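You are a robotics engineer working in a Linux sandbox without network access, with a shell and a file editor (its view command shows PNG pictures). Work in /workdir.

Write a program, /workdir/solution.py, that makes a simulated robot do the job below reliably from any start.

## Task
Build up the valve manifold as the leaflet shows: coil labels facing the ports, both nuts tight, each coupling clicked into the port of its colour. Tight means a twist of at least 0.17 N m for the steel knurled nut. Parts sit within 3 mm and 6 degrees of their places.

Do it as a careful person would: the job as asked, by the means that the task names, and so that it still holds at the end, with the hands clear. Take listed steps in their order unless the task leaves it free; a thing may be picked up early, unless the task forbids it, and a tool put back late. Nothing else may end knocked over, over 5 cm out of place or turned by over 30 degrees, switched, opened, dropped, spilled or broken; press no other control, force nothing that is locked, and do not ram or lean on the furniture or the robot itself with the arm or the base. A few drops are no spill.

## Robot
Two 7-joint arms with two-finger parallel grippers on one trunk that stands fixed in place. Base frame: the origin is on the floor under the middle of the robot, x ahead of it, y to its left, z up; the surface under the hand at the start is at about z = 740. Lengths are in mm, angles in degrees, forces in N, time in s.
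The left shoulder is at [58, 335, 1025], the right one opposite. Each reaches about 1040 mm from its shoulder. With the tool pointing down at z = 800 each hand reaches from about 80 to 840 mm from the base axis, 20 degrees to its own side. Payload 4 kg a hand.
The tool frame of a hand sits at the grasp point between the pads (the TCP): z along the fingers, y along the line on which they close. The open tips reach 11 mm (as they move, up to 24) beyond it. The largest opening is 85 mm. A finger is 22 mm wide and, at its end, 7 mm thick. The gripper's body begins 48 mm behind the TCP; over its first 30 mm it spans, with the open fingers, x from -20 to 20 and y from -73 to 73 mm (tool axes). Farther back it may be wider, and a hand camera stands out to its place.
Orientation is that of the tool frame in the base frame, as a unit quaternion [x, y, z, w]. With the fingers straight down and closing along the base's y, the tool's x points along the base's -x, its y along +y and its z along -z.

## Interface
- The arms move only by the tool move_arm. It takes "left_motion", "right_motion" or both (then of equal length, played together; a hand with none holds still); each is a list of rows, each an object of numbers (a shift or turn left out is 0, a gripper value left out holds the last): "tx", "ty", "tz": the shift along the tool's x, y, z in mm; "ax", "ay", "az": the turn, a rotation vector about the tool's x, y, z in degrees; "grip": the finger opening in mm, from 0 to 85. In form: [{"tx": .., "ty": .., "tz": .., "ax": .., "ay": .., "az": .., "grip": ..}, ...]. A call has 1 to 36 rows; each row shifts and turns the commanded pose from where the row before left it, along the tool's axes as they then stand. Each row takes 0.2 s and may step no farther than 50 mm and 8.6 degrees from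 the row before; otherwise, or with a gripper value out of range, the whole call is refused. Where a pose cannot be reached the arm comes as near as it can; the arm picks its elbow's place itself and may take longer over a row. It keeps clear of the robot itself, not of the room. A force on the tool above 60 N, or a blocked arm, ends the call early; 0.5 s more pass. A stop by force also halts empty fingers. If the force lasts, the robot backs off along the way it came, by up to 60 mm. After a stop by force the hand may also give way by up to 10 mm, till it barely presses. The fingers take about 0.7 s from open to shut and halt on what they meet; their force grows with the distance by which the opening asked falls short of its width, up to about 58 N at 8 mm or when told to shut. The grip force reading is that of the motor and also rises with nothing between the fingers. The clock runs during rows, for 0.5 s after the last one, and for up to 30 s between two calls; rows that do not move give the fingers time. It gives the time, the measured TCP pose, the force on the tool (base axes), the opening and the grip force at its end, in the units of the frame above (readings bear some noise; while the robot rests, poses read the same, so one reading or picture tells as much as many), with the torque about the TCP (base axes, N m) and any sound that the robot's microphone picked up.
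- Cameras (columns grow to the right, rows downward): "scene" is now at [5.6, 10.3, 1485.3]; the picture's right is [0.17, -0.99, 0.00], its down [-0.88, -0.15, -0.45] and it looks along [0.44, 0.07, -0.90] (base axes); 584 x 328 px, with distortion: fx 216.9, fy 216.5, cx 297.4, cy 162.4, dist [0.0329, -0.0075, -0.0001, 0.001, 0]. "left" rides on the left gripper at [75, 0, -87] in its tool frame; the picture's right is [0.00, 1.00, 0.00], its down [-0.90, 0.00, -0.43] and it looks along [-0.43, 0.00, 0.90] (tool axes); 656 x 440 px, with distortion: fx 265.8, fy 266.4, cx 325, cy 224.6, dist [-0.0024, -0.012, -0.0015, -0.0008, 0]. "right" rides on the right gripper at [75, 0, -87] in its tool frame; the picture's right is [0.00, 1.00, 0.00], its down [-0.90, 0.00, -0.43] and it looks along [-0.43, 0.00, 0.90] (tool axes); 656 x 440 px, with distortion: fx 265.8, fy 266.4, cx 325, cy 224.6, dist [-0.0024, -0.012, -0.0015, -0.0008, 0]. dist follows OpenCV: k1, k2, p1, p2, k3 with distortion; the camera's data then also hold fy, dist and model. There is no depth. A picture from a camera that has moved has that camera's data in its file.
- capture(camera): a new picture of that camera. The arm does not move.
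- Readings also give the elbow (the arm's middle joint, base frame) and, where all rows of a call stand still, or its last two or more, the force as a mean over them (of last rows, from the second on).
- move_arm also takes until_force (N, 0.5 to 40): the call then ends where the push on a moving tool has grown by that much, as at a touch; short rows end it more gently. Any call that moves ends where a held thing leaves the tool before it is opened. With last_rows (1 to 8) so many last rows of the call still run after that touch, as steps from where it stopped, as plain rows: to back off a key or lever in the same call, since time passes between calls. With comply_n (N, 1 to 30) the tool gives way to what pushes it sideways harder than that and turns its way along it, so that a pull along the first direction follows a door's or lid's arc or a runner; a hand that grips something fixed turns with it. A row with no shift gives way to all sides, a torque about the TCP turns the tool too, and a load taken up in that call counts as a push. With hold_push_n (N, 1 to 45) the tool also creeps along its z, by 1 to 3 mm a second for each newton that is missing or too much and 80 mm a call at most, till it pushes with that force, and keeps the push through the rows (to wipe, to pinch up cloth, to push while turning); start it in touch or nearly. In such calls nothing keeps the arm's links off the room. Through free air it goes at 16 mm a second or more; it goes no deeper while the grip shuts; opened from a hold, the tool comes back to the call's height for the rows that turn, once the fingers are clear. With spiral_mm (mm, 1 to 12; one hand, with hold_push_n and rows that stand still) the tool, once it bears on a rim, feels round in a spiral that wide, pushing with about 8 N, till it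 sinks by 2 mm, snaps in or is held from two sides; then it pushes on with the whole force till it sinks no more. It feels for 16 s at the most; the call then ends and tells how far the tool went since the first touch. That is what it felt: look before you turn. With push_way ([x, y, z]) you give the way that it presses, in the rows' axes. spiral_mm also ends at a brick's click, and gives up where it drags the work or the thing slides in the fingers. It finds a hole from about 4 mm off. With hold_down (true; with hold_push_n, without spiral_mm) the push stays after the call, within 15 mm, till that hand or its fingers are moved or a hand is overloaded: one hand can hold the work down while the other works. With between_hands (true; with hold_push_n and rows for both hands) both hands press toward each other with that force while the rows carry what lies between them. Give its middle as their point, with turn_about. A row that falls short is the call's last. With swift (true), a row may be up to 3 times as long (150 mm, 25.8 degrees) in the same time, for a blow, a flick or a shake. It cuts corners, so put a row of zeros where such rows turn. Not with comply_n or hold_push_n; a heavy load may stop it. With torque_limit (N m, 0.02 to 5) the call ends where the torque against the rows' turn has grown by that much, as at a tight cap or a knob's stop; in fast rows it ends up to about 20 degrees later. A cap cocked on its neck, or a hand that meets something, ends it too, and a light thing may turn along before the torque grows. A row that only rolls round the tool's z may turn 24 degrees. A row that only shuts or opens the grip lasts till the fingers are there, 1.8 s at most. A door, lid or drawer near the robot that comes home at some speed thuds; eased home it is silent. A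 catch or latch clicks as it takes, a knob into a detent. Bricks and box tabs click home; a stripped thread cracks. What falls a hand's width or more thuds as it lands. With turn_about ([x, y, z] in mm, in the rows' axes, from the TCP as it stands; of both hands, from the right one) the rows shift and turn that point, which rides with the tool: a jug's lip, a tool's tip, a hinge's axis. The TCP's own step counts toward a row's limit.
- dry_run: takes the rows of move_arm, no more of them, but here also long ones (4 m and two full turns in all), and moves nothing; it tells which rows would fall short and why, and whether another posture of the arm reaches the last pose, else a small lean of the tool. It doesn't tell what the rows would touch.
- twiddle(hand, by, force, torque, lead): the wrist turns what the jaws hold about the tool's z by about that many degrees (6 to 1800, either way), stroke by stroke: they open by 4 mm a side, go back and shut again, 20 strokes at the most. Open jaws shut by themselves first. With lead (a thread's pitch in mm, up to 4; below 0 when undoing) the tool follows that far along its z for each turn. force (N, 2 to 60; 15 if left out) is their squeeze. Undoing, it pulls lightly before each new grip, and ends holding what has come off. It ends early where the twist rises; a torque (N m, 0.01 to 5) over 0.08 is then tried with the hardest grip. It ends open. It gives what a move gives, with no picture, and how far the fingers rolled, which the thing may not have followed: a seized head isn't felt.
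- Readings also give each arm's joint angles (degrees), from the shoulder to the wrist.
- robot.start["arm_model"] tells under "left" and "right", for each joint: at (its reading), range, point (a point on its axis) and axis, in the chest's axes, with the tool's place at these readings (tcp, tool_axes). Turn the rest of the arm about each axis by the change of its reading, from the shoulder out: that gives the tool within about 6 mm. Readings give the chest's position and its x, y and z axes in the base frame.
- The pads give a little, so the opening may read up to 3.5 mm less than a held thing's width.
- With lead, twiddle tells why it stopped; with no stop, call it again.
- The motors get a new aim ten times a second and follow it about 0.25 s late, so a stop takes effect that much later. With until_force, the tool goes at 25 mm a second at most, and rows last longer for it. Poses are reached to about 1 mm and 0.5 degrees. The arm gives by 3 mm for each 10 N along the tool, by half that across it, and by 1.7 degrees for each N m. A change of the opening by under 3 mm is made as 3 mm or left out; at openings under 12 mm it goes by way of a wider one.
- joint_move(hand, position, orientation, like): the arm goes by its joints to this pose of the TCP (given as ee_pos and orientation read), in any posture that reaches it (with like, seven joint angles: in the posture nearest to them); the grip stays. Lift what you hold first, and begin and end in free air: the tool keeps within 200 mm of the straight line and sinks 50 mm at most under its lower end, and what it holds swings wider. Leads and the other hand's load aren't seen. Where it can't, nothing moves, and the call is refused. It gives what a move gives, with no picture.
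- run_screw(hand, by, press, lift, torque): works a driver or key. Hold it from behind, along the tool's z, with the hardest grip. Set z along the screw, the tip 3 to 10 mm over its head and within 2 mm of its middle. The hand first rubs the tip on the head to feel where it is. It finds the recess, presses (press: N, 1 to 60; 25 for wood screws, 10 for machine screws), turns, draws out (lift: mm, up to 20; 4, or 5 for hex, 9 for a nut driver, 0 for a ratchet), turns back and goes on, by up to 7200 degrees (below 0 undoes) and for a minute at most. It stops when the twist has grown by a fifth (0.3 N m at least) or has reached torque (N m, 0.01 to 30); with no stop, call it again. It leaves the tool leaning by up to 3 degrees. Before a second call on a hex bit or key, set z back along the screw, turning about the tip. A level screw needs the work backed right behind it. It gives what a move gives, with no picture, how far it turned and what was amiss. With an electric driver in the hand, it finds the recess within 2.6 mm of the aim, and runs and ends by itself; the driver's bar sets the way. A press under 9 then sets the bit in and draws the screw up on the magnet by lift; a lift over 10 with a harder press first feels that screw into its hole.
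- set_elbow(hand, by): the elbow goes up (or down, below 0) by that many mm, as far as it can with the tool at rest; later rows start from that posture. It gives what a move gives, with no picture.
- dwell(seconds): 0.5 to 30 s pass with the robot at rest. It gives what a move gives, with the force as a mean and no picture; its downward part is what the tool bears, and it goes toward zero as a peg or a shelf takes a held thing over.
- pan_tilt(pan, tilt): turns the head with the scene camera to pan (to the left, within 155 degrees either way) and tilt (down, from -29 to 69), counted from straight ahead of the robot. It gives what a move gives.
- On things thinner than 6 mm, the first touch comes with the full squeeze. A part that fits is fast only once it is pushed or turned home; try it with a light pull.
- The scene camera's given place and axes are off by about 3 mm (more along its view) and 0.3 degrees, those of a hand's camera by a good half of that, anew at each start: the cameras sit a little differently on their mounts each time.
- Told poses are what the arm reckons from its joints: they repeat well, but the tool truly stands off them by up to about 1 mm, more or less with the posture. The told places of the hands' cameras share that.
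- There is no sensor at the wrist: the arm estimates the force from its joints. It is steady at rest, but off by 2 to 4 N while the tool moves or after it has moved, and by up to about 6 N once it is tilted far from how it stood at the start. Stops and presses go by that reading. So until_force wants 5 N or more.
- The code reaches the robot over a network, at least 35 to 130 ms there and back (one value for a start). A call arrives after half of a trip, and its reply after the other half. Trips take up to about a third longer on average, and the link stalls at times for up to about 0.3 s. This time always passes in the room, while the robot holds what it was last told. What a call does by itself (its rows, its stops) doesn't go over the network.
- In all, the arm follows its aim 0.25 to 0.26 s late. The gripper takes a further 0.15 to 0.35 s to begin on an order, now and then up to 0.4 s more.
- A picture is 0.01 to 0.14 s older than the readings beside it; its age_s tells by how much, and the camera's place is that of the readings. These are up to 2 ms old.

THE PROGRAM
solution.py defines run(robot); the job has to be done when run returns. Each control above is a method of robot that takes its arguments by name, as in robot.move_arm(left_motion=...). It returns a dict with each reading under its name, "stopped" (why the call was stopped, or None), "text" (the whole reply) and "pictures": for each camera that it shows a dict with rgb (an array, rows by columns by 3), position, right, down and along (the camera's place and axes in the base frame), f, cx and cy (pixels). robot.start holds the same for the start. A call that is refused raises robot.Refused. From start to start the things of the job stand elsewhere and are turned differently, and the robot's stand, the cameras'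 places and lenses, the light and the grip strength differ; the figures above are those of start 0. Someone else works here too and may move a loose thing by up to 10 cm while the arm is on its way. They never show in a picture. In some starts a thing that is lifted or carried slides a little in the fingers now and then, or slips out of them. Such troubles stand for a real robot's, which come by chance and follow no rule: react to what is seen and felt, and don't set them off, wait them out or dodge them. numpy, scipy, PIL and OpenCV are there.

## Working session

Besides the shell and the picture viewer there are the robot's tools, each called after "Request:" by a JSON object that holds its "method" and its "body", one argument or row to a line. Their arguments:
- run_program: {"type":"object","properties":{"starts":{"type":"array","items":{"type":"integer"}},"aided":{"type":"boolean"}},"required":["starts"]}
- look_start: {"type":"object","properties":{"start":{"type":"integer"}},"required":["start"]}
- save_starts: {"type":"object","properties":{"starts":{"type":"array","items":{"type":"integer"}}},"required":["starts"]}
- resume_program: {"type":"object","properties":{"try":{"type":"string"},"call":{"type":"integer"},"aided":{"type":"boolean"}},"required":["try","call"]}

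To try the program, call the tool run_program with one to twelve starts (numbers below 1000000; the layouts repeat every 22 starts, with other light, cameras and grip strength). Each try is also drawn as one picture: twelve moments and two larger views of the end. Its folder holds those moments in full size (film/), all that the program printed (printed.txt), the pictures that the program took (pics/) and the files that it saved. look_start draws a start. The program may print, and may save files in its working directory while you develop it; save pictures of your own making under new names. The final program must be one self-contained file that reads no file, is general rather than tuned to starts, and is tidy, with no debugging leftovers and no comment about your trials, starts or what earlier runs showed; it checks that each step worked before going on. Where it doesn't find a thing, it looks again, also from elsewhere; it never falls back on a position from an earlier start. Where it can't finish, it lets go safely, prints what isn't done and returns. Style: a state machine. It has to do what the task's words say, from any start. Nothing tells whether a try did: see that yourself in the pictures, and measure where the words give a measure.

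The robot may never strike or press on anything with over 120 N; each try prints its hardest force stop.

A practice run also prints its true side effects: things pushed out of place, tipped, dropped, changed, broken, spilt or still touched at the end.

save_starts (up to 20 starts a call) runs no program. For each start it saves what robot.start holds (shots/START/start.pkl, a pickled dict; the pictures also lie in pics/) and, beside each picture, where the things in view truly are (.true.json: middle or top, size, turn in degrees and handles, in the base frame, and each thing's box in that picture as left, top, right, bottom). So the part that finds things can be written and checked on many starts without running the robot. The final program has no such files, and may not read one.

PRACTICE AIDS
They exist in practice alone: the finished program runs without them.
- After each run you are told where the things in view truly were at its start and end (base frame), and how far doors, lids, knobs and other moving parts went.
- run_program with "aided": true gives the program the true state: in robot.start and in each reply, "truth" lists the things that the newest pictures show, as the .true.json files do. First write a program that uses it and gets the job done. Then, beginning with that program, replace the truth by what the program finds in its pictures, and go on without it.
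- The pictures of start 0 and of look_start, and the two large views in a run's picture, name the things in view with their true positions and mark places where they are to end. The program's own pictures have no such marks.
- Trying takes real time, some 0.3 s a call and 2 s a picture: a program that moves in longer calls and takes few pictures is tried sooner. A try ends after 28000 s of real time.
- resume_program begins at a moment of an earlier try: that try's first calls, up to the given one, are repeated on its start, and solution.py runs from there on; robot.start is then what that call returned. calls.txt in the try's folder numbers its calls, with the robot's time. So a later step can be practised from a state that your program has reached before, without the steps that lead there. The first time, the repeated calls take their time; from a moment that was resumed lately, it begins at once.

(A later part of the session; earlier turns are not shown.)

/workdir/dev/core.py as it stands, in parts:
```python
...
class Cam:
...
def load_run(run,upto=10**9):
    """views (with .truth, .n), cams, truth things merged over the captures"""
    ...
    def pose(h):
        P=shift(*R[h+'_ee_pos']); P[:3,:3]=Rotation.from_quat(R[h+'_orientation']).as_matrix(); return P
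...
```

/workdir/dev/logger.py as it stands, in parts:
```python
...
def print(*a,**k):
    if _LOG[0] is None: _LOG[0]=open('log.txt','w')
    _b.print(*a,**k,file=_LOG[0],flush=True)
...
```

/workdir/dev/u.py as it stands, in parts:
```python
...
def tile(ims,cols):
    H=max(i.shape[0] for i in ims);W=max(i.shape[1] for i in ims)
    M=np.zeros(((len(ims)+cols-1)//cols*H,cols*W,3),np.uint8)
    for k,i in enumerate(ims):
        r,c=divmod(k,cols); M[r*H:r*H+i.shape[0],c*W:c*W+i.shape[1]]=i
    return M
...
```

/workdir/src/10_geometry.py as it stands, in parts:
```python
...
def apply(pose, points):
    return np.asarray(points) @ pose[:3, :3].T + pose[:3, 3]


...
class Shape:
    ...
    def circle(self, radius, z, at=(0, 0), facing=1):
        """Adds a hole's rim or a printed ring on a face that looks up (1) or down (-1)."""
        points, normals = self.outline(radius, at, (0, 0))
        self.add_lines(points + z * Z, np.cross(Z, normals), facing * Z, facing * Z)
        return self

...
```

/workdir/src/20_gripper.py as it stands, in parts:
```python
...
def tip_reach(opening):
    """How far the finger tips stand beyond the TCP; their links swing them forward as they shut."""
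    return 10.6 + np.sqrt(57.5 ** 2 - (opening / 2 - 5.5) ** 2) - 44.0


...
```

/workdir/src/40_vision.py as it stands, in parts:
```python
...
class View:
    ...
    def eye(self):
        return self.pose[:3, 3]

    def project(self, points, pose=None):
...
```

```bash
cd /workdir && cat dev/core.py dev/logger.py dev/x3.py dev/calls.py dev/pm.py dev/fake.py dev/u.py dev/short.sh; ls runs; ls runs/014_start0 runs/014_start0/pics | head -50
```

```text
import glob,os,sys,re,json
sys.path.insert(0,'/workdir/dev')
for _f in sorted(glob.glob('/workdir/src/*.py')): exec(compile(open(_f).read(),_f,'exec'))
import u
class Cam:
    def __init__(s): s.mount=MOUNT.copy()
def old_views(run):
    lines=open(f'{run}/printed.txt').read().split('\n')
    pics=[p for p in sorted(glob.glob(f'{run}/pics/*.png')) if not os.path.basename(p).startswith('000')]
    cams={'left':Cam(),'right':Cam()}; out={}; k=0
    for i,l in enumerate(lines):
        if l.startswith('  snap'):
            m=re.search(r' (left|right) pos=(\[.*?\]) q=(\[.*?\]).* open=([-0-9.]*)',lines[i-1]); T=shift(*eval(m[2])); T[:3,:3]=Rotation.from_quat(eval(m[3])).as_matrix()
            v=View(u.load(pics[k]),cams[m[1]],T,float(m[4])); v.d=u.load(pics[k]); out[os.path.basename(pics[k])[:-4]]=v; k+=1
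    return out,cams
def draw(v,bodies,sc=3,crop=True,others=(),pad=14,gamma=1):
    px=[v.contour(b,others)[1] for b in bodies]; px=np.vstack(px) if px else np.zeros((0,2))
    lo=np.zeros(2,int);hi=v.size
    if crop and len(px): lo=np.maximum(0,px.min(0)-pad).astype(int); hi=np.minimum(v.size,px.max(0)+pad).astype(int)
    if sc>20: sc=sc/max(hi-lo)
    im=cv2.resize(v.rgb[lo[1]:hi[1],lo[0]:hi[0],::-1],None,fx=sc,fy=sc,interpolation=cv2.INTER_CUBIC)
    im=(255*(im/255.)**gamma).astype(np.uint8)
    for p in px: cv2.circle(im,tuple(np.round(((p-lo+.5)*sc-.5)*16).astype(int).tolist()),14 if sc>1.5 else 6,(255,0,255),-1,cv2.LINE_AA,4)
    return im
def dimfit(model,x0,views,sig,reaches=(6,4,3,2,2),verbose=True):
    """model(x)->(list of bodies, list of camera poses). Correspondences by re-projection of nearest contour point."""
    from scipy.spatial import cKDTree
    x=np.array(x0,float); sig=np.array(sig,float); x0=x.copy()
    def pts(b,v,pose):
        eye=apply(inverse(b.pose),pose[:3,3]); s=b.shape
        axis,r=s.barrels[:,:3],s.barrels[:,3:]; tw=(eye-axis)*(1,1,0); near=r/norm(tw,axis=1,keepdims=True); side=np.cross(Z,unit(tw))*r*np.sqrt(np.maximum(0,1-near**2)); mid=axis+unit(tw)*r*near
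        return np.vstack([s.lines[:,0],mid+side,mid-side])
    for reach in reaches:
        B,P=model(x); obs=[]
        for k,v in enumerate(views):
            v.camera=Cam(); v.camera.mount=inverse(v.tool)@P[k]
            for j,b in enumerate(B):
                loc,px,n=v.contour(b,[o for o in B if o is not b])
                if len(px)<3: continue
                d,w=v.nearest_edges(px,n,reach); obs.append((k,j,cKDTree(pts(b,v,P[k])).query(loc)[1],px,n,d,w,loc))
        def f(x):
            B,P=model(x); o=[]
            for k,j,i,px,n,d,w,loc in obs:
                q=pts(B[j],views[k],P[k]); i=cKDTree(q).query(loc)[1]
                o.append(((views[k].project(apply(B[j].pose,q[i]),P[k])-px)*n).sum(1))
            return np.concatenate(o)
        d=np.concatenate([o[5] for o in obs]);w=np.concatenate([o[6] for o in obs])
        J=np.stack([f(x+1e-3*e)/1e-3 for e in np.eye(len(x))],1); J[np.abs(J)>50]=0; s=np.zeros(len(x))
        for it in range(8):
            r=d-J@s; ww=w/(1+(r/max(.4,reach/2/(1+it)))**2)**2
            H=J.T@(J*ww[:,None])+np.diag(1/sig**2); s=np.linalg.solve(H,J.T@(ww*d)-(x-x0)/sig**2)
        x+=s
        if verbose: print(reach,len(d),'mad',np.median(np.abs(r[w>.5])).round(3))
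    B,P=model(x)
    for k,v in enumerate(views): v.camera.mount=inverse(v.tool)@P[k]
    return x,np.sqrt(np.diag(np.linalg.inv(H)))
np.set_printoptions(precision=2,suppress=True,linewidth=170)
from calls import calls
import pickle,time
def load_run(run,upto=10**9):
    """views (with .truth, .n), cams, truth things merged over the captures"""
    c=calls(run); pics=sorted([p for p in glob.glob(f'{run}/pics/*.png') if '/000_' not in p],key=lambda p:int(p.split('/')[-1].split('_')[0]))
    R=dict(c[0][2]); cams={}; views=[]; T={}
    def pose(h):
        P=shift(*R[h+'_ee_pos']); P[:3,:3]=Rotation.from_quat(R[h+'_orientation']).as_matrix(); return P
    for h in ('left','right'):
        cams[h]=Cam(); cams[h].name=h
        if os.path.exists(f'{run}/pics/000_{h}.json'):
            p=json.load(open(f'{run}/pics/000_{h}.json')); C=shift(*p['position']); C[:3,:3]=Rotation.from_matrix(np.array([p['right'],p['down'],p['along']]).T).as_matrix(); cams[h].mount=inverse(pose(h))@C
    for n,(name,k,r) in enumerate(c[:upto+1]):
        R.update(r)
        if name=='capture':
            h=k['camera']; v=View(u.load(pics[len(views)]),cams[h],pose(h),R[h+'_opening']); v.truth=r.get('truth') or []; v.n=n; views.append(v)
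            for t in v.truth: T[t['name'],round(t['centre'][0]/1),round(t['centre'][1]/1)]=t
    out=[]
    for t in T.values():
        if not any(o['name']==t['name'] and norm(np.subtract(o['centre'],t['centre']))<6 for o in out): out.append(t)
    return views,cams,out

DEV_ARM_MODEL={'left': {'at': [-19.38, 23.06, -46.13, 81.33, 16.56, 82.55, 153.42], 'range': [[-175.0, 175.0], [-126.0, 126.0], [-175.0, 175.0], [2.0, 145.0], [-175.0, 175.0], [-117.0, 117.0], [-175.0, 175.0]], 'point': [[60.0, 330.0, -128.4], [58.2, 335.1, 0.0], [133.8, 368.4, 193.6], [209.0, 390.2, 388.9], [391.3, 292.1, 363.7], [485.2, 245.0, 350.0], [485.1, 244.9, 182.5]], 'axis': [[0.0, 0.0, -1.0], [-0.3318, 0.9434, 0.0], [0.3695, 0.1299, 0.9201], [0.3959, 0.8738, -0.2824], [0.8868, -0.4436, -0.1296], [0.4474, 0.8943, 0.0002], [0.0001, 0.0002, -1.0]], 'slides': [False, False, False, False, False, False, False], 'tcp': [485.1, 244.9, 40.5], 'tool_axes': [[-1.0, 0.0, -0.0001], [0.0, 1.0, 0.0002], [0.0001, 0.0002, -1.0]]}, 'right': {'at': [-10.83, 28.76, -45.94, 77.39, 20.41, 82.23, 145.76], 'range': [[-175.0, 175.0], [-126.0, 126.0], [-175.0, 175.0], [2.0, 145.0], [-175.0, 175.0], [-117.0, 117.0], [-175.0, 175.0]], 'point': [[60.0, -330.0, -128.4], [59.0, -335.3, 0.0], [157.2, -360.6, 184.4], [253.5, -374.5, 371.1], [421.2, -253.2, 345.1], [507.9, -194.0, 330.8], [507.8, -193.8, 163.3]], 'axis': [[0.0, 0.0, 1.0], [0.1879, 0.9822, 0.0], [-0.4726, 0.0904, -0.8766], [-0.4881, 0.8014, 0.3458], [-0.8193, -0.5573, 0.1352], [-0.5624, 0.8269, 0.0002], [0.0001, -0.0002, 1.0]], 'slides': [False, False, False, False, False, False, False], 'tcp': [507.7, -193.8, 21.3], 'tool_axes': [[-1.0, 0.0004, 0.0001], [0.0004, 1.0, 0.0002], [-0.0001, 0.0002, -1.0]]}}


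# ---- development logging
import pickle as _pickle, time as _time
import builtins as _b
_LOG=[None]
def print(*a,**k):
    if _LOG[0] is None: _LOG[0]=open('log.txt','w')
    _b.print(*a,**k,file=_LOG[0],flush=True)
class Logged:
    def __init__(s,robot):
        s._r=robot; s.start={"arm_model":DEV_ARM_MODEL,**robot.start}; s.truth=robot.start.get("truth"); s.Refused=robot.Refused; s.n=0; s.f=open('calls.pkl','wb'); s.npic=0
        _pickle.dump(('start',{},{k:v for k,v in robot.start.items() if k!='pictures'}),s.f)
    def __getattr__(s,name):
        def call(**k):
            t=_time.time(); L=getattr(s._r,name)(**k); s.n+=1
            _pickle.dump((name,k,{a:b for a,b in L.items() if a!='pictures'}),s.f); s.f.flush()
            if L.get('truth'): s.truth=L['truth']
            if name=='capture': print(f'   #{s.n} capture {k["camera"]} pic{s.npic}'); s.npic+=1; return L
            h=k.get('hand') or ('left' if 'left_motion' in k else 'right')
            extra=[l for l in L['text'].split('\n') if not l.startswith(('time','left_','right_','chest','head pan','left joints allow','right joints allow'))]
            opts={a:(len(b) if 'motion' in a else np.round(b,2).tolist()) for a,b in k.items() if a!='hand'}
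            if h+'_ee_pos' in L:
                R=Rotation.from_quat(L[h+'_orientation']).as_matrix()
                print(f"   #{s.n} t={L['time']} {'' if name=='move_arm' else name} {h[0]} {str(opts).replace(chr(39),'').replace(h+'_motion: ','')} p={L[h+'_ee_pos']} yaw={heading(R[:,1])-90:.1f} tilt={angle(R[:,2],-Z):.1f} F={L[h+'_contact_force']} T={L[h+'_ft_torque']} o={L[h+'_opening']} g={L[h+'_gripper_force']} j={[round(j) for j in L[h+'_joint angles']]} rt={_time.time()-t:.1f}".replace(', ',','),*extra)
            else: print(f'   #{s.n} {name}',*extra)
            return L
        return call
class Bench0:
    height=740.; wall=490.
    def obstacles(s): return []
def run(robot):
    r=Logged(robot); link=Link(r); arms=[Arm(link,'left'),Arm(link,'right')]
    p=Pilot(arms,Bench0())
    try: p.look_over(grid((380,510,640,790),(-570,-400,-230,-60,110,280),(740,)))
    except Hitch as h: _b.print(h)
import pickle
def calls(run):
    f=open(run+'/calls.pkl','rb'); o=[]
    while True:
        try: o.append(pickle.load(f))
        except EOFError: return o
import sys; sys.path.insert(0,'dev')
import u,glob,cv2
f=[p for p in sorted(glob.glob(sys.argv[1]+'/pics/*.png'),key=lambda p:int(p.split('/')[-1].split('_')[0])) if '/000_' not in p]
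idx=eval(sys.argv[2]); crop=eval(sys.argv[3]) if len(sys.argv)>3 else None
ims=[]
for i in idx:
    im=cv2.imread(f[i])
    if crop: im=cv2.resize(im[crop[1]:crop[3],crop[0]:crop[2]],None,fx=crop[4],fy=crop[4],interpolation=cv2.INTER_CUBIC)
    cv2.putText(im,str(i),(3,14),0,.5,(0,255,255)); ims.append(im)
cv2.imwrite('view/a.png',u.tile(ims,min(3,len(ims))))
# kinematic stand-in for the robot, to try motion logic offline
import pickle
class Fake:
    class Refused(Exception): pass
    def __init__(s,n):
        s.start=pickle.load(open(f'/workdir/shots/{n}/start.pkl','rb')); s.r={k:v for k,v in s.start.items() if k!='pictures'}; L=Link(s); s.a={h:Arm(L,h) for h in ('left','right')}; s.T={h:a.pose for h,a in s.a.items()}; s.q={h:a.joints for h,a in s.a.items()}; s.rows=0; s.calls=0; s.swings=0
    def out(s,h):
        s.calls+=1; s.r.update({h+'_ee_pos':s.T[h][:3,3].round(1).tolist(),h+'_orientation':Rotation.from_matrix(s.T[h][:3,:3]).as_quat().tolist(),h+'_joint angles':s.q[h].round(1).tolist(),'stopped':None,'text':''}); return dict(s.r)
    def move_arm(s,**k):
        h='left' if 'left_motion' in k else 'right'
        for r in k[h+'_motion']:
            v=np.array([r.get(x,0) for x in ROW_KEYS],float); assert norm(v[:3])<=50 and norm(v[3:])<=8.6,v
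            s.T[h]=s.T[h]@twist(v); q=s.a[h].kinematics.follow(s.q[h],[s.T[h]]); s.rows+=1
            if q is None: print('BIND',h,s.q[h].round(),s.T[h][:3,3]); q=s.a[h].kinematics.posture(s.T[h])[1]
            s.q[h]=q
            if 'grip' in r: s.r[h+'_opening']=r['grip']
        return s.out(h)
    def joint_move(s,hand,position,orientation,like):
        T=shift(*position); T[:3,:3]=Rotation.from_quat(orientation).as_matrix(); s.T[hand]=T; s.q[hand]=np.array(like); s.swings+=1; return s.out(hand)
    def capture(s,camera): return dict(pictures={camera:s.start['pictures'][camera]},text='')
import json,cv2,numpy as np,glob
from scipy.spatial.transform import Rotation as Rot
def load(p):
    p=p.replace('.png','').replace('.json','')
    d=json.load(open(p+'.json')); d['rgb']=cv2.imread(p+'.png')[:,:,::-1].copy(); return d
def proj(d,P):
    R=np.array([d['right'],d['down'],d['along']]); c=(P-np.array(d['position']))@R.T
    x=c[...,0]/c[...,2];y=c[...,1]/c[...,2];r=x*x+y*y;k1,k2,p1,p2,k3=d['dist']
    s=1+r*(k1+r*(k2+r*k3))
    return np.stack([d['f']*(x*s+2*p1*x*y+p2*(r+2*x*x))+d['cx'],d['fy']*(y*s+p1*(r+2*y*y)+2*p2*x*y)+d['cy']],-1)
def rect(d,o,u,v,ur,vr,sc=4,grid=10,gamma=1):
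    U,V=np.meshgrid(np.arange(ur[0],ur[1],1/sc),np.arange(vr[0],vr[1],1/sc))
    q=proj(d,np.array(o)+U[...,None]*np.array(u)+V[...,None]*np.array(v)).astype(np.float32)
    im=cv2.remap(d['rgb'],q[...,0],q[...,1],cv2.INTER_CUBIC)[:,:,::-1]
    im=(255*(im/255.)**gamma).astype(np.uint8).copy()
    if grid:
        ov=im.copy()
        for a in range(int(np.ceil(ur[0]/grid))*grid,int(ur[1]),grid):
            x=int(round((a-ur[0])*sc)); cv2.line(ov,(x,0),(x,im.shape[0]),(0,255,255) if a%(5*grid) else (0,0,255),1)
        for a in range(int(np.ceil(vr[0]/grid))*grid,int(vr[1]),grid):
            x=int(round((a-vr[0])*sc)); cv2.line(ov,(0,x),(im.shape[1],x),(0,255,255) if a%(5*grid) else (0,0,255),1)
        im=cv2.addWeighted(im,.7,ov,.3,0)
        for a in range(int(np.ceil(ur[0]/grid/2))*grid*2,int(ur[1]),grid*2): cv2.putText(im,str(a),(int((a-ur[0])*sc),10),0,.35,(255,0,255))
        for a in range(int(np.ceil(vr[0]/grid/2))*grid*2,int(vr[1]),grid*2): cv2.putText(im,str(a),(0,int((a-vr[0])*sc)),0,.35,(255,0,255))
    return im
def tile(ims,cols):
    H=max(i.shape[0] for i in ims);W=max(i.shape[1] for i in ims)
    M=np.zeros(((len(ims)+cols-1)//cols*H,cols*W,3),np.uint8)
    for k,i in enumerate(ims):
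        r,c=divmod(k,cols); M[r*H:r*H+i.shape[0],c*W:c*W+i.shape[1]]=i
    return M
def Rz(a): return Rot.from_euler('z',a,degrees=True).as_matrix()
DOWN=np.diag([-1.,1,-1])
#!/bin/bash
sed -e 's/ j=\[[^]]*\]//; s/ rt=[0-9.]*//; s/: the force on the tool changed by as much as was asked; the commanded pose now lies on the row.s line, as far along as the tool got/ TOUCH/; s/ (right hand)//; s/ (left hand)//; s/^ *//' | grep -v capture | cut -c1-${1:-260}
002_start1
004_start0
005_start0
006_start0
007_start0
008_start0
009_start0
010_start0
011_start0
012_start0
014_start0
014_start10
014_start11
014_start12
014_start18
014_start2
014_start20
014_start21
014_start3
014_start5
014_start7
014_start9
runs/014_start0:
calls.pkl
calls.txt
film
film.png
log.txt
pics
printed.txt
solution.py

runs/014_start0/pics:
000_left.json
000_left.png
000_right.json
000_right.png
000_scene.json
000_scene.png
007_left.json
007_left.png
009_left.json
009_left.png
011_left.json
011_left.png
014_left.json
014_left.png
016_left.json
016_left.png
018_left.json
018_left.png
021_left.json
021_left.png
023_left.json
023_left.png
027_right.json
027_right.png
030_right.json
030_right.png
032_right.json
032_right.png
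034_right.json
034_right.png
037_right.json
037_right.png
039_right.json
039_right.png
041_right.json
041_right.png
044_right.json
044_right.png
046_right.json
```

```bash
cd /workdir && python3 dev/pm.py runs/014_start3 "[8,9,10,11,12,13]" && python3 - <<'E'
import sys; sys.path.insert(0,'dev')
from core import *
v,c,T=load_run('runs/014_start3')
for t in T: print(t)
for x in v: print(x.n,x.camera.name,x.eye.round(),x.pose[:3,2].round(2))
E
```

```text
{'name': 'valve plunger', 'centre': [390.0, 43.0, 758.0], 'size': [10.0, 10.0, 36.0], 'yaw': 82.0, 'tilt': 0, 'foot_top_z': [740.0, 776.0]}
{'name': 'brass core tube', 'centre': [774.0, -102.0, 765.0], 'size': [22.0, 21.0, 50.0], 'yaw': 8.0, 'tilt': 0, 'foot_top_z': [740.0, 790.0]}
{'name': 'black solenoid coil', 'centre': [453.0, -142.0, 758.0], 'size': [32.0, 49.0, 36.0], 'yaw': -19.0, 'tilt': 0, 'foot_top_z': [740.0, 776.0]}
{'name': 'valve plunger', 'centre': [605.0, 247.0, 763.0], 'size': [10.0, 10.0, 36.0], 'yaw': 125.0, 'tilt': 0, 'foot_top_z': [745.0, 781.0]}
{'name': 'brass core tube', 'centre': [485.0, 27.0, 765.0], 'size': [22.0, 21.0, 50.0], 'yaw': 54.0, 'tilt': 0, 'foot_top_z': [740.0, 790.0]}
{'name': 'black solenoid coil', 'centre': [707.0, -404.0, 758.0], 'size': [32.0, 49.0, 36.0], 'yaw': -169.0, 'tilt': 0, 'foot_top_z': [740.0, 776.0]}
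{'name': 'valve plunger', 'centre': [541.0, 66.0, 758.0], 'size': [10.0, 10.0, 36.0], 'yaw': 47.0, 'tilt': 0, 'foot_top_z': [740.0, 776.0]}
{'name': 'brass core tube', 'centre': [528.0, -50.0, 765.0], 'size': [22.0, 21.0, 50.0], 'yaw': 111.0, 'tilt': 0, 'foot_top_z': [740.0, 790.0]}
{'name': 'black solenoid coil', 'centre': [495.0, -431.0, 758.0], 'size': [32.0, 49.0, 36.0], 'yaw': -158.0, 'tilt': 0, 'foot_top_z': [740.0, 776.0]}
{'name': 'red clamp bar', 'centre': [695.0, -30.0, 746.0], 'size': [220.0, 26.0, 12.0], 'yaw': 101.0, 'tilt': 0, 'foot_top_z': [740.0, 752.0]}
{'name': 'blue outlet coupling', 'centre': [459.0, 166.0, 748.0], 'size': [16.0, 16.0, 45.0], 'yaw': 27.0, 'tilt': 90, 'foot_top_z': [740.0, 756.0]}
{'name': 'red outlet coupling', 'centre': [616.0, 107.0, 748.0], 'size': [16.0, 16.0, 45.0], 'yaw': 86.0, 'tilt': 90, 'foot_top_z': [738.0, 758.0]}
{'name': 'green outlet coupling', 'centre': [484.0, 284.0, 748.0], 'size': [16.0, 16.0, 45.0], 'yaw': 119.0, 'tilt': 90, 'foot_top_z': [740.0, 756.0]}
{'name': 'steel knurled nut', 'centre': [555.0, -410.0, 748.0], 'size': [24.0, 24.0, 17.0], 'yaw': 170.0, 'tilt': 0, 'foot_top_z': [740.0, 757.0]}
{'name': 'steel knurled nut', 'centre': [686.0, -237.0, 748.0], 'size': [24.0, 24.0, 17.0], 'yaw': 40.0, 'tilt': 0, 'foot_top_z': [740.0, 757.0]}
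{'name': 'valve parts holder', 'centre': [612.0, 195.0, 749.0], 'size': [144.0, 80.0, 18.0], 'yaw': -108.0, 'tilt': 0, 'foot_top_z': [740.0, 758.0]}
{'name': 'manifold leaflet', 'centre': [907.0, -124.0, 873.0], 'size': [420.0, 193.0, 265.0], 'yaw': -89.0, 'tilt': 0, 'foot_top_z': [740.0, 1005.0]}
3 left [448. 253. 986.] [ 0.39  0.17 -0.9 ]
7 left [316. 257. 986.] [ 0.4   0.15 -0.9 ]
9 left [313. 115. 987.] [ 0.42 -0.04 -0.9 ]
11 left [444. 107. 987.] [ 0.43  0.02 -0.9 ]
13 left [574. 102. 986.] [ 0.42  0.06 -0.9 ]
15 left [665. 114. 963.] [ 0.63  0.03 -0.78]
17 left [667. 256. 963.] [ 0.61  0.17 -0.78]
19 left [578. 252. 986.] [ 0.4   0.18 -0.9 ]
22 right [ 354. -509.  986.] [ 0.17 -0.4  -0.9 ]
24 right [ 475. -513.  986.] [ 0.22 -0.36 -0.9 ]
26 right [ 599. -518.  986.] [ 0.26 -0.34 -0.9 ]
28 right [ 687. -502.  963.] [ 0.5  -0.39 -0.77]
30 right [ 673. -356.  962.] [ 0.58 -0.27 -0.77]
32 right [ 586. -360.  986.] [ 0.35 -0.25 -0.9 ]
34 right [ 458. -359.  987.] [ 0.33 -0.27 -0.9 ]
36 right [ 330. -357.  986.] [ 0.32 -0.29 -0.9 ]
38 right [ 315. -216.  985.] [ 0.42 -0.09 -0.9 ]
40 right [ 447. -210.  986.] [ 0.41 -0.13 -0.9 ]
42 right [ 577. -209.  986.] [ 0.4  -0.15 -0.9 ]
44 right [ 667. -215.  962.] [ 0.62 -0.13 -0.77]
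46 right [667. -70. 964.] [ 0.63  0.01 -0.78]
48 right [574. -55. 986.] [ 0.43 -0.03 -0.9 ]
50 right [443. -62. 985.] [ 0.43  0.01 -0.9 ]
52 right [315. -73. 986.] [ 0.42  0.08 -0.9 ]
```

View /workdir/view/a.png

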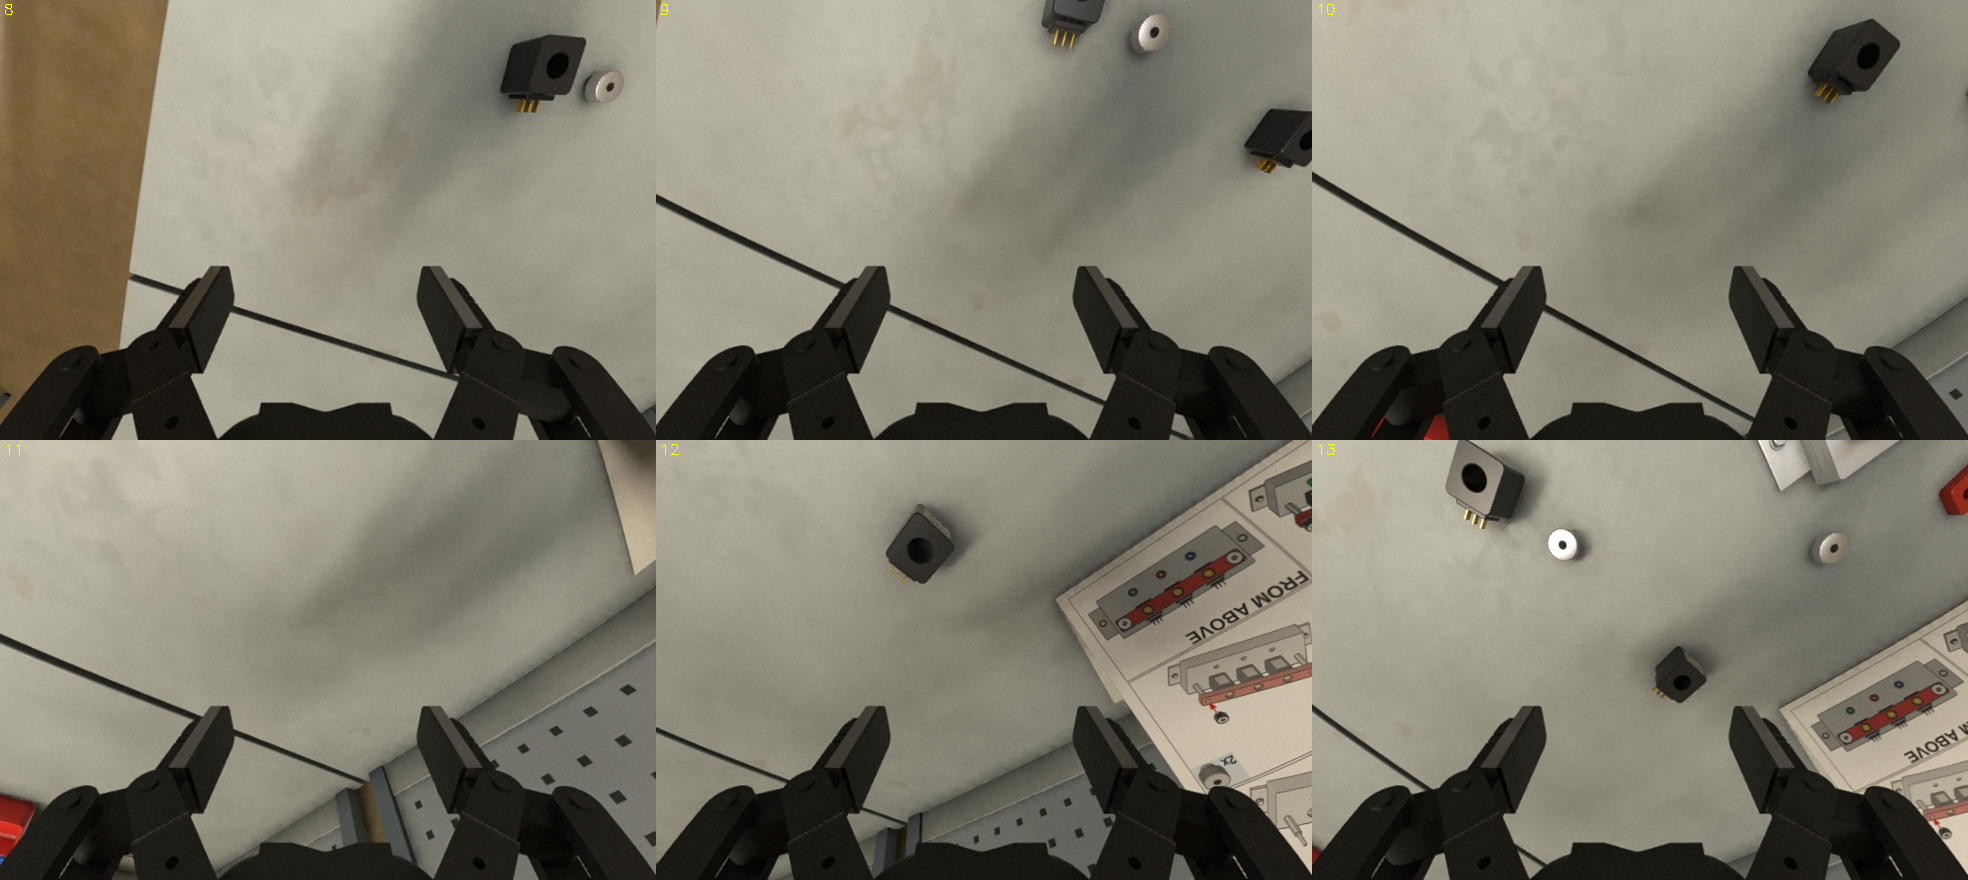

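View /workdir/runs/014_start3/pics/000_scene.png

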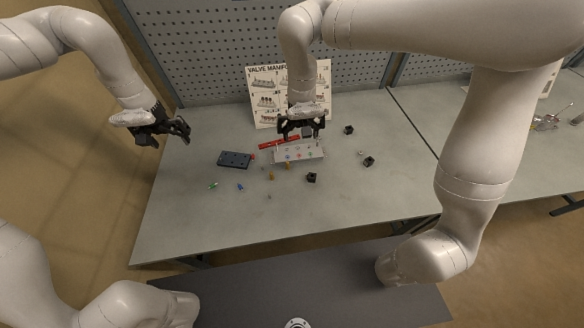

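```bash
cd /workdir && cat dev/t_p.py | head -40; python3 - <<'E'
import sys; sys.path.insert(0,'dev')
from core import *
ims=[]
for run,i in (('runs/014_start3',3),('runs/014_start0',17)):
    v,c,T=load_run(run); v=v[i]
    im=cv2.resize(v.rgb[250:400,130:530,::-1],None,fx=4,fy=4,interpolation=cv2.INTER_CUBIC); im=(255*(im/255.)**.6).astype(np.uint8)
    tip=tip_reach(v.opening)-3.3; inner=v.opening/2
    for s in (-1,1):
        for p in [(x,s*y,z) for x in (-11,11) for y in (inner,inner+6.45) for z in (tip,tip-34)]:
            q=(v.project(apply(v.tool,p))-(130,250)+.5)*4
            cv2.circle(im,tuple(q.astype(int).tolist()),3,(255,0,255),-1)
    ims.append(im)
cv2.imwrite('view/a.png',u.tile(ims,1))
E
```

```text
from core import *
V,c=old_views('runs/005_start0'); W,c2=old_views('runs/004_start0')
M=MOUNT@twist([2.971,-0.028,-2.2,-0.187,0.018,-0.139]); c['right'].mount=M; c2['right'].mount=M
views=[V[n] for n in V if int(n[:3])<=108]+[W[n] for n in W if 'right' in n and int(n[:3])>=28]
P=[v.pose for v in views]
ims=[]
def go(name,pose,dims,mk,maxd=300):
    vs=[v for v in views if norm(v.eye-pose[:3,3])<maxd and v.unhidden(pose[None,:3,3],())[0]]; PP=[v.tool@M for v in vs]
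    sh=lru_cache(None)(lambda *v: mk(type('D',(),dict(zip(dims,v)))))
    model=lambda x:([Body(sh(*x[3:]),shift(x[0],x[1])@pose@turn(x[2]*Z))],PP)
    x,e=dimfit(model,[0,0,0]+list(dims.values()),vs,[3,3,1]+[1]*len(dims),(3,3,2,2),False)
    print(name,len(vs),x[:3],dict(zip(dims,x[3:].round(2).tolist())))
    vs.sort(key=lambda v:norm(v.eye-pose[:3,3]))
    for v in vs[:3]+vs[-2:]: ims.append(draw(v,model(x)[0],360,gamma=.7))
go('tube',shift(472,33,740),dict(r=7.2,rf=10.7,hf=5,h=50),lambda D:Shape().post(D.rf,(0,D.hf),bevel=.3).post(D.r,(D.hf,D.h),bevel=.6,rims=(1,)))
go('nut',shift(479,-28,740),dict(r=12,h=17,z=6,rh=3.2,rc=7),lambda D:Shape().post(D.r,(D.z,D.h),bevel=.3).post(D.rc,(0,D.z),rims=(-1,)).circle(D.rh,D.h))
go('plunger',shift(519,-90,740),dict(r=5,h=36,b=.5),lambda D:Shape().post(D.r,(0,D.h),bevel=D.b))
go('coil',shift(421,-99,740)@turn(101*Z)@shift(0,-6.5),dict(a=16,b=18,r=4,h=36,rh=7.6,cw=10,cd=22,z0=8,z1=28),lambda D:Shape().post(D.r,(0,D.h),half=(D.a-D.r,D.b-D.r),bevel=.3).circle(D.rh,D.h).post(1,(D.z0,D.z1),(0,D.cd-3),(D.cw-1,2)))
def bar(D):
    s=Shape().post(D.r,(0,D.h),half=(D.a-D.r,D.b-D.r),bevel=.3)
    for x in (-D.p,0,D.p): s.circle(D.rh,D.h,(x,0))
    for x in (-D.q,D.q): s.circle(D.rs,D.h,(x,0))
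    return s
go('bar',shift(736,-33,740)@turn(-91*Z),dict(a=110,b=13,r=4,h=12,p=54,q=98,rh=8.5,rs=4),bar)
def holder(D):
    s=Shape().post(D.r,(0,D.h),half=(D.a-D.r,D.b-D.r),bevel=.3)
    for x in (-D.p,0,D.p): s.circle(D.rh,D.h,(x,D.q)).circle(D.rs,D.h,(x,-D.q))
    return s
go('holder',shift(555,145,740)@turn(-90*Z),dict(a=72,b=40,r=6,h=18,p=48,q=21,rh=5.5,rs=5.5),holder)
cv2.imwrite('view/a.png',u.tile(ims,5)[:, :])Traceback (most recent call last):
  File "<stdin>", line 7, in <module>
AttributeError: 'View' object has no attribute 'opening'
```

View /workdir/view/a.png

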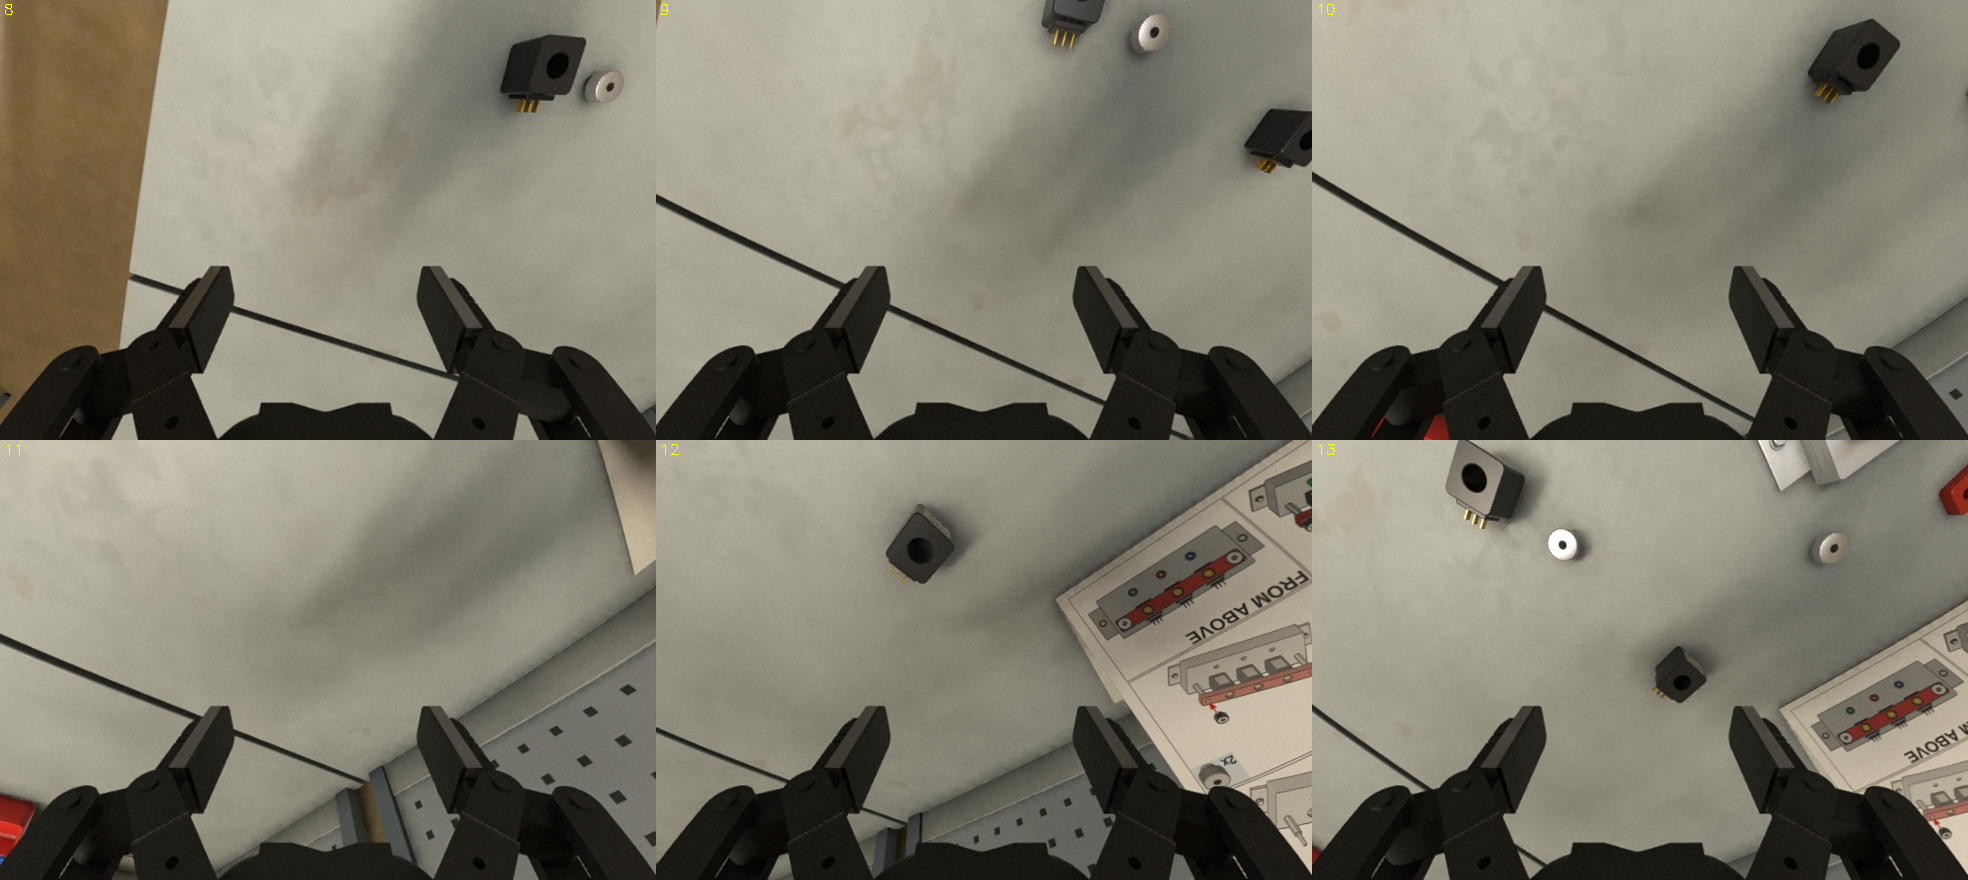

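```bash
cd /workdir && python3 - <<'E'
import sys; sys.path.insert(0,'dev')
from core import *
ims=[]
for run,i in (('runs/014_start3',3),('runs/014_start0',17)):
    v,c,T=load_run(run); v=v[i]
    im=cv2.resize(v.rgb[250:400,130:530,::-1],None,fx=4,fy=4,interpolation=cv2.INTER_CUBIC); im=(255*(im/255.)**.6).astype(np.uint8)
    tip=tip_reach(85.2)-3.3; inner=85.2/2
    for s in (-1,1):
        for p in [(x,s*y,z) for x in (-11,11) for y in (inner,inner+6.45) for z in (tip,tip-34)]:
            q=(v.project(apply(v.tool,p))-(130,250)+.5)*4
            cv2.circle(im,tuple(q.astype(int).tolist()),3,(255,0,255),-1)
    ims.append(im)
cv2.imwrite('view/a.png',u.tile(ims,1))
E
```

```text
(no output)
```

View /workdir/view/a.png

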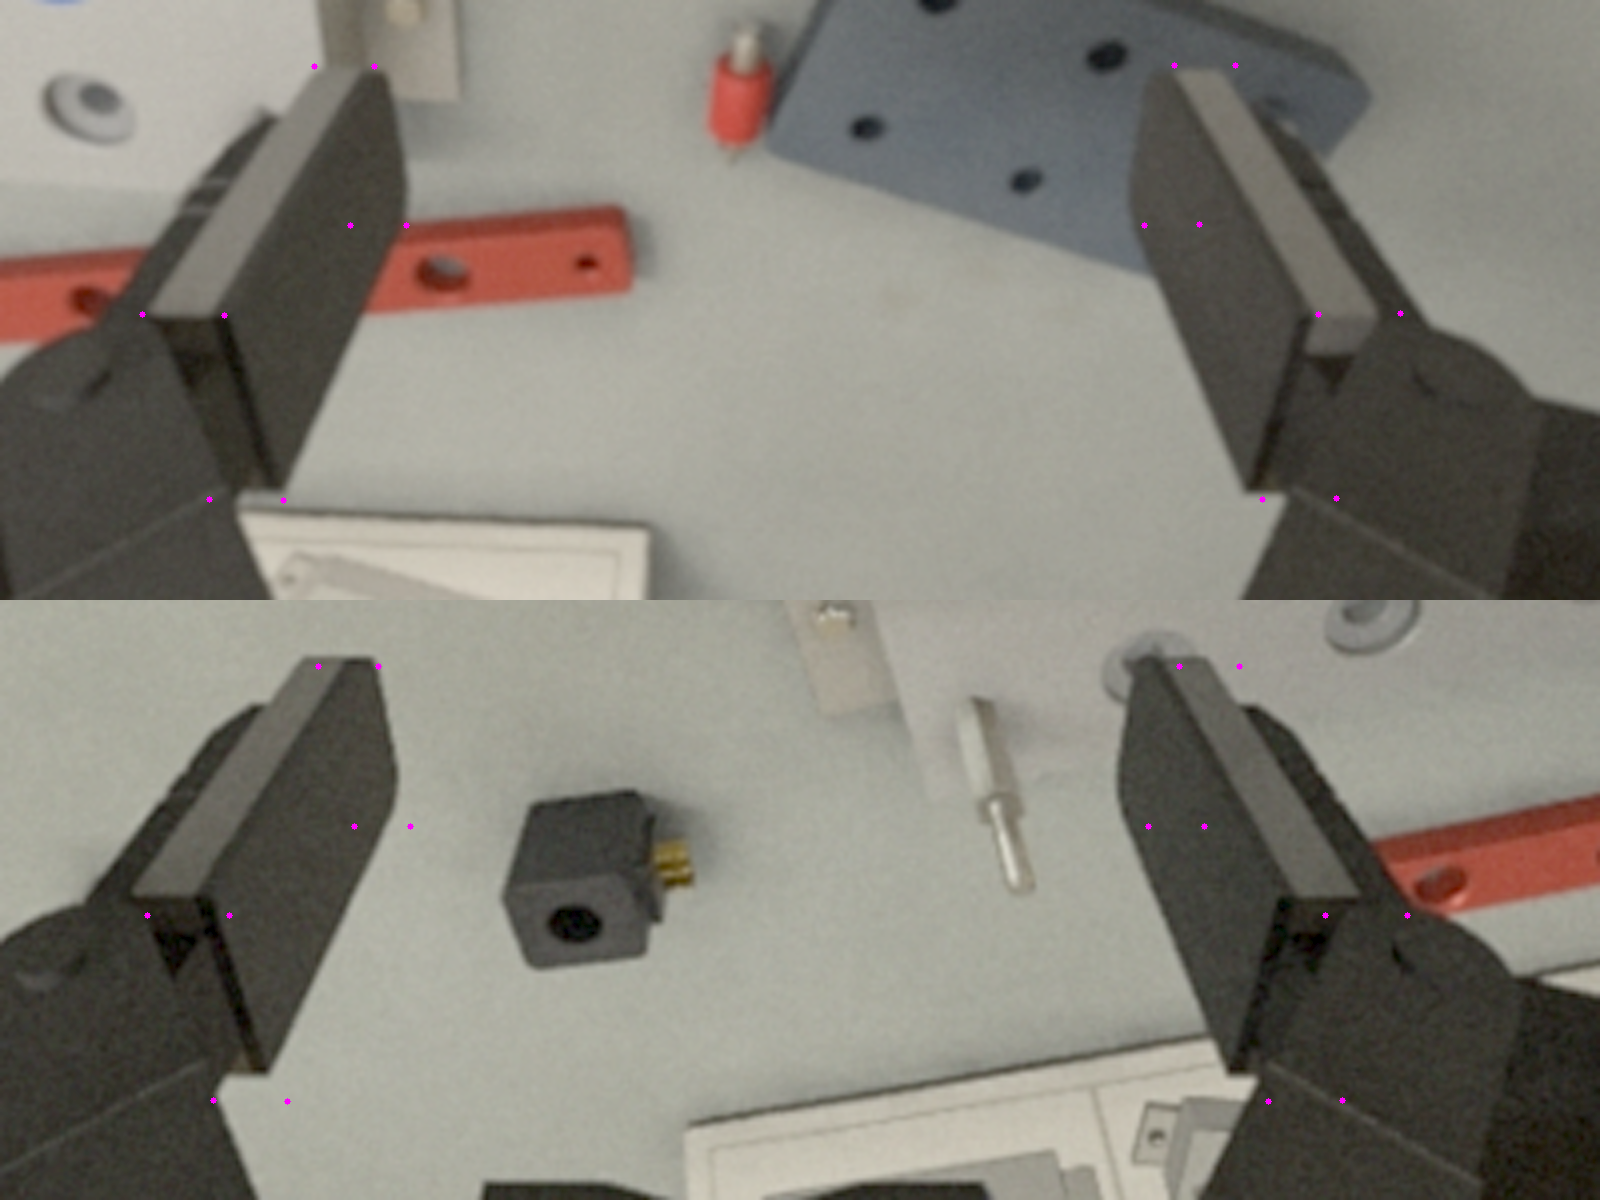

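```bash
cd /workdir && cat > dev/t_e.py <<'E'
from core import *
ims=[]
for run,i in ((11,22),(2,3),(12,21),(20,4),(18,1),(9,22)):
    v,c,T=load_run(f'runs/014_start{run}'); v=v[i]
    s=v.smooth
    dx,dy=(cv2.Sobel(s,cv2.CV_32F,*k) for k in ((1,0),(0,1)))
    xx,yy,xy=(cv2.GaussianBlur((a*b).mean(2),(0,0),.7) for a,b in ((dx,dx),(dy,dy),(dx,dy)))
    m=np.sqrt((dx*dx+dy*dy).mean(2)); th=0.5*np.arctan2(2*xy,xx-yy); g=np.median(m)
    e=cv2.Canny((16*m/g*np.cos(th)).astype(np.int16),(16*m/g*np.sin(th)).astype(np.int16),16*2.2,16*5,L2gradient=True)
    print(run,g/8)
    im=v.rgb[:,:,::-1].copy(); im[e>0]=(255,0,255); ims.append(im)
cv2.imwrite('view/a.png',u.tile(ims,3))
E
python3 dev/t_e.py
```

```text
11 0.79647875
2 0.4767409
12 1.0918025
20 0.7428267
18 0.97758484
9 0.5811006
```

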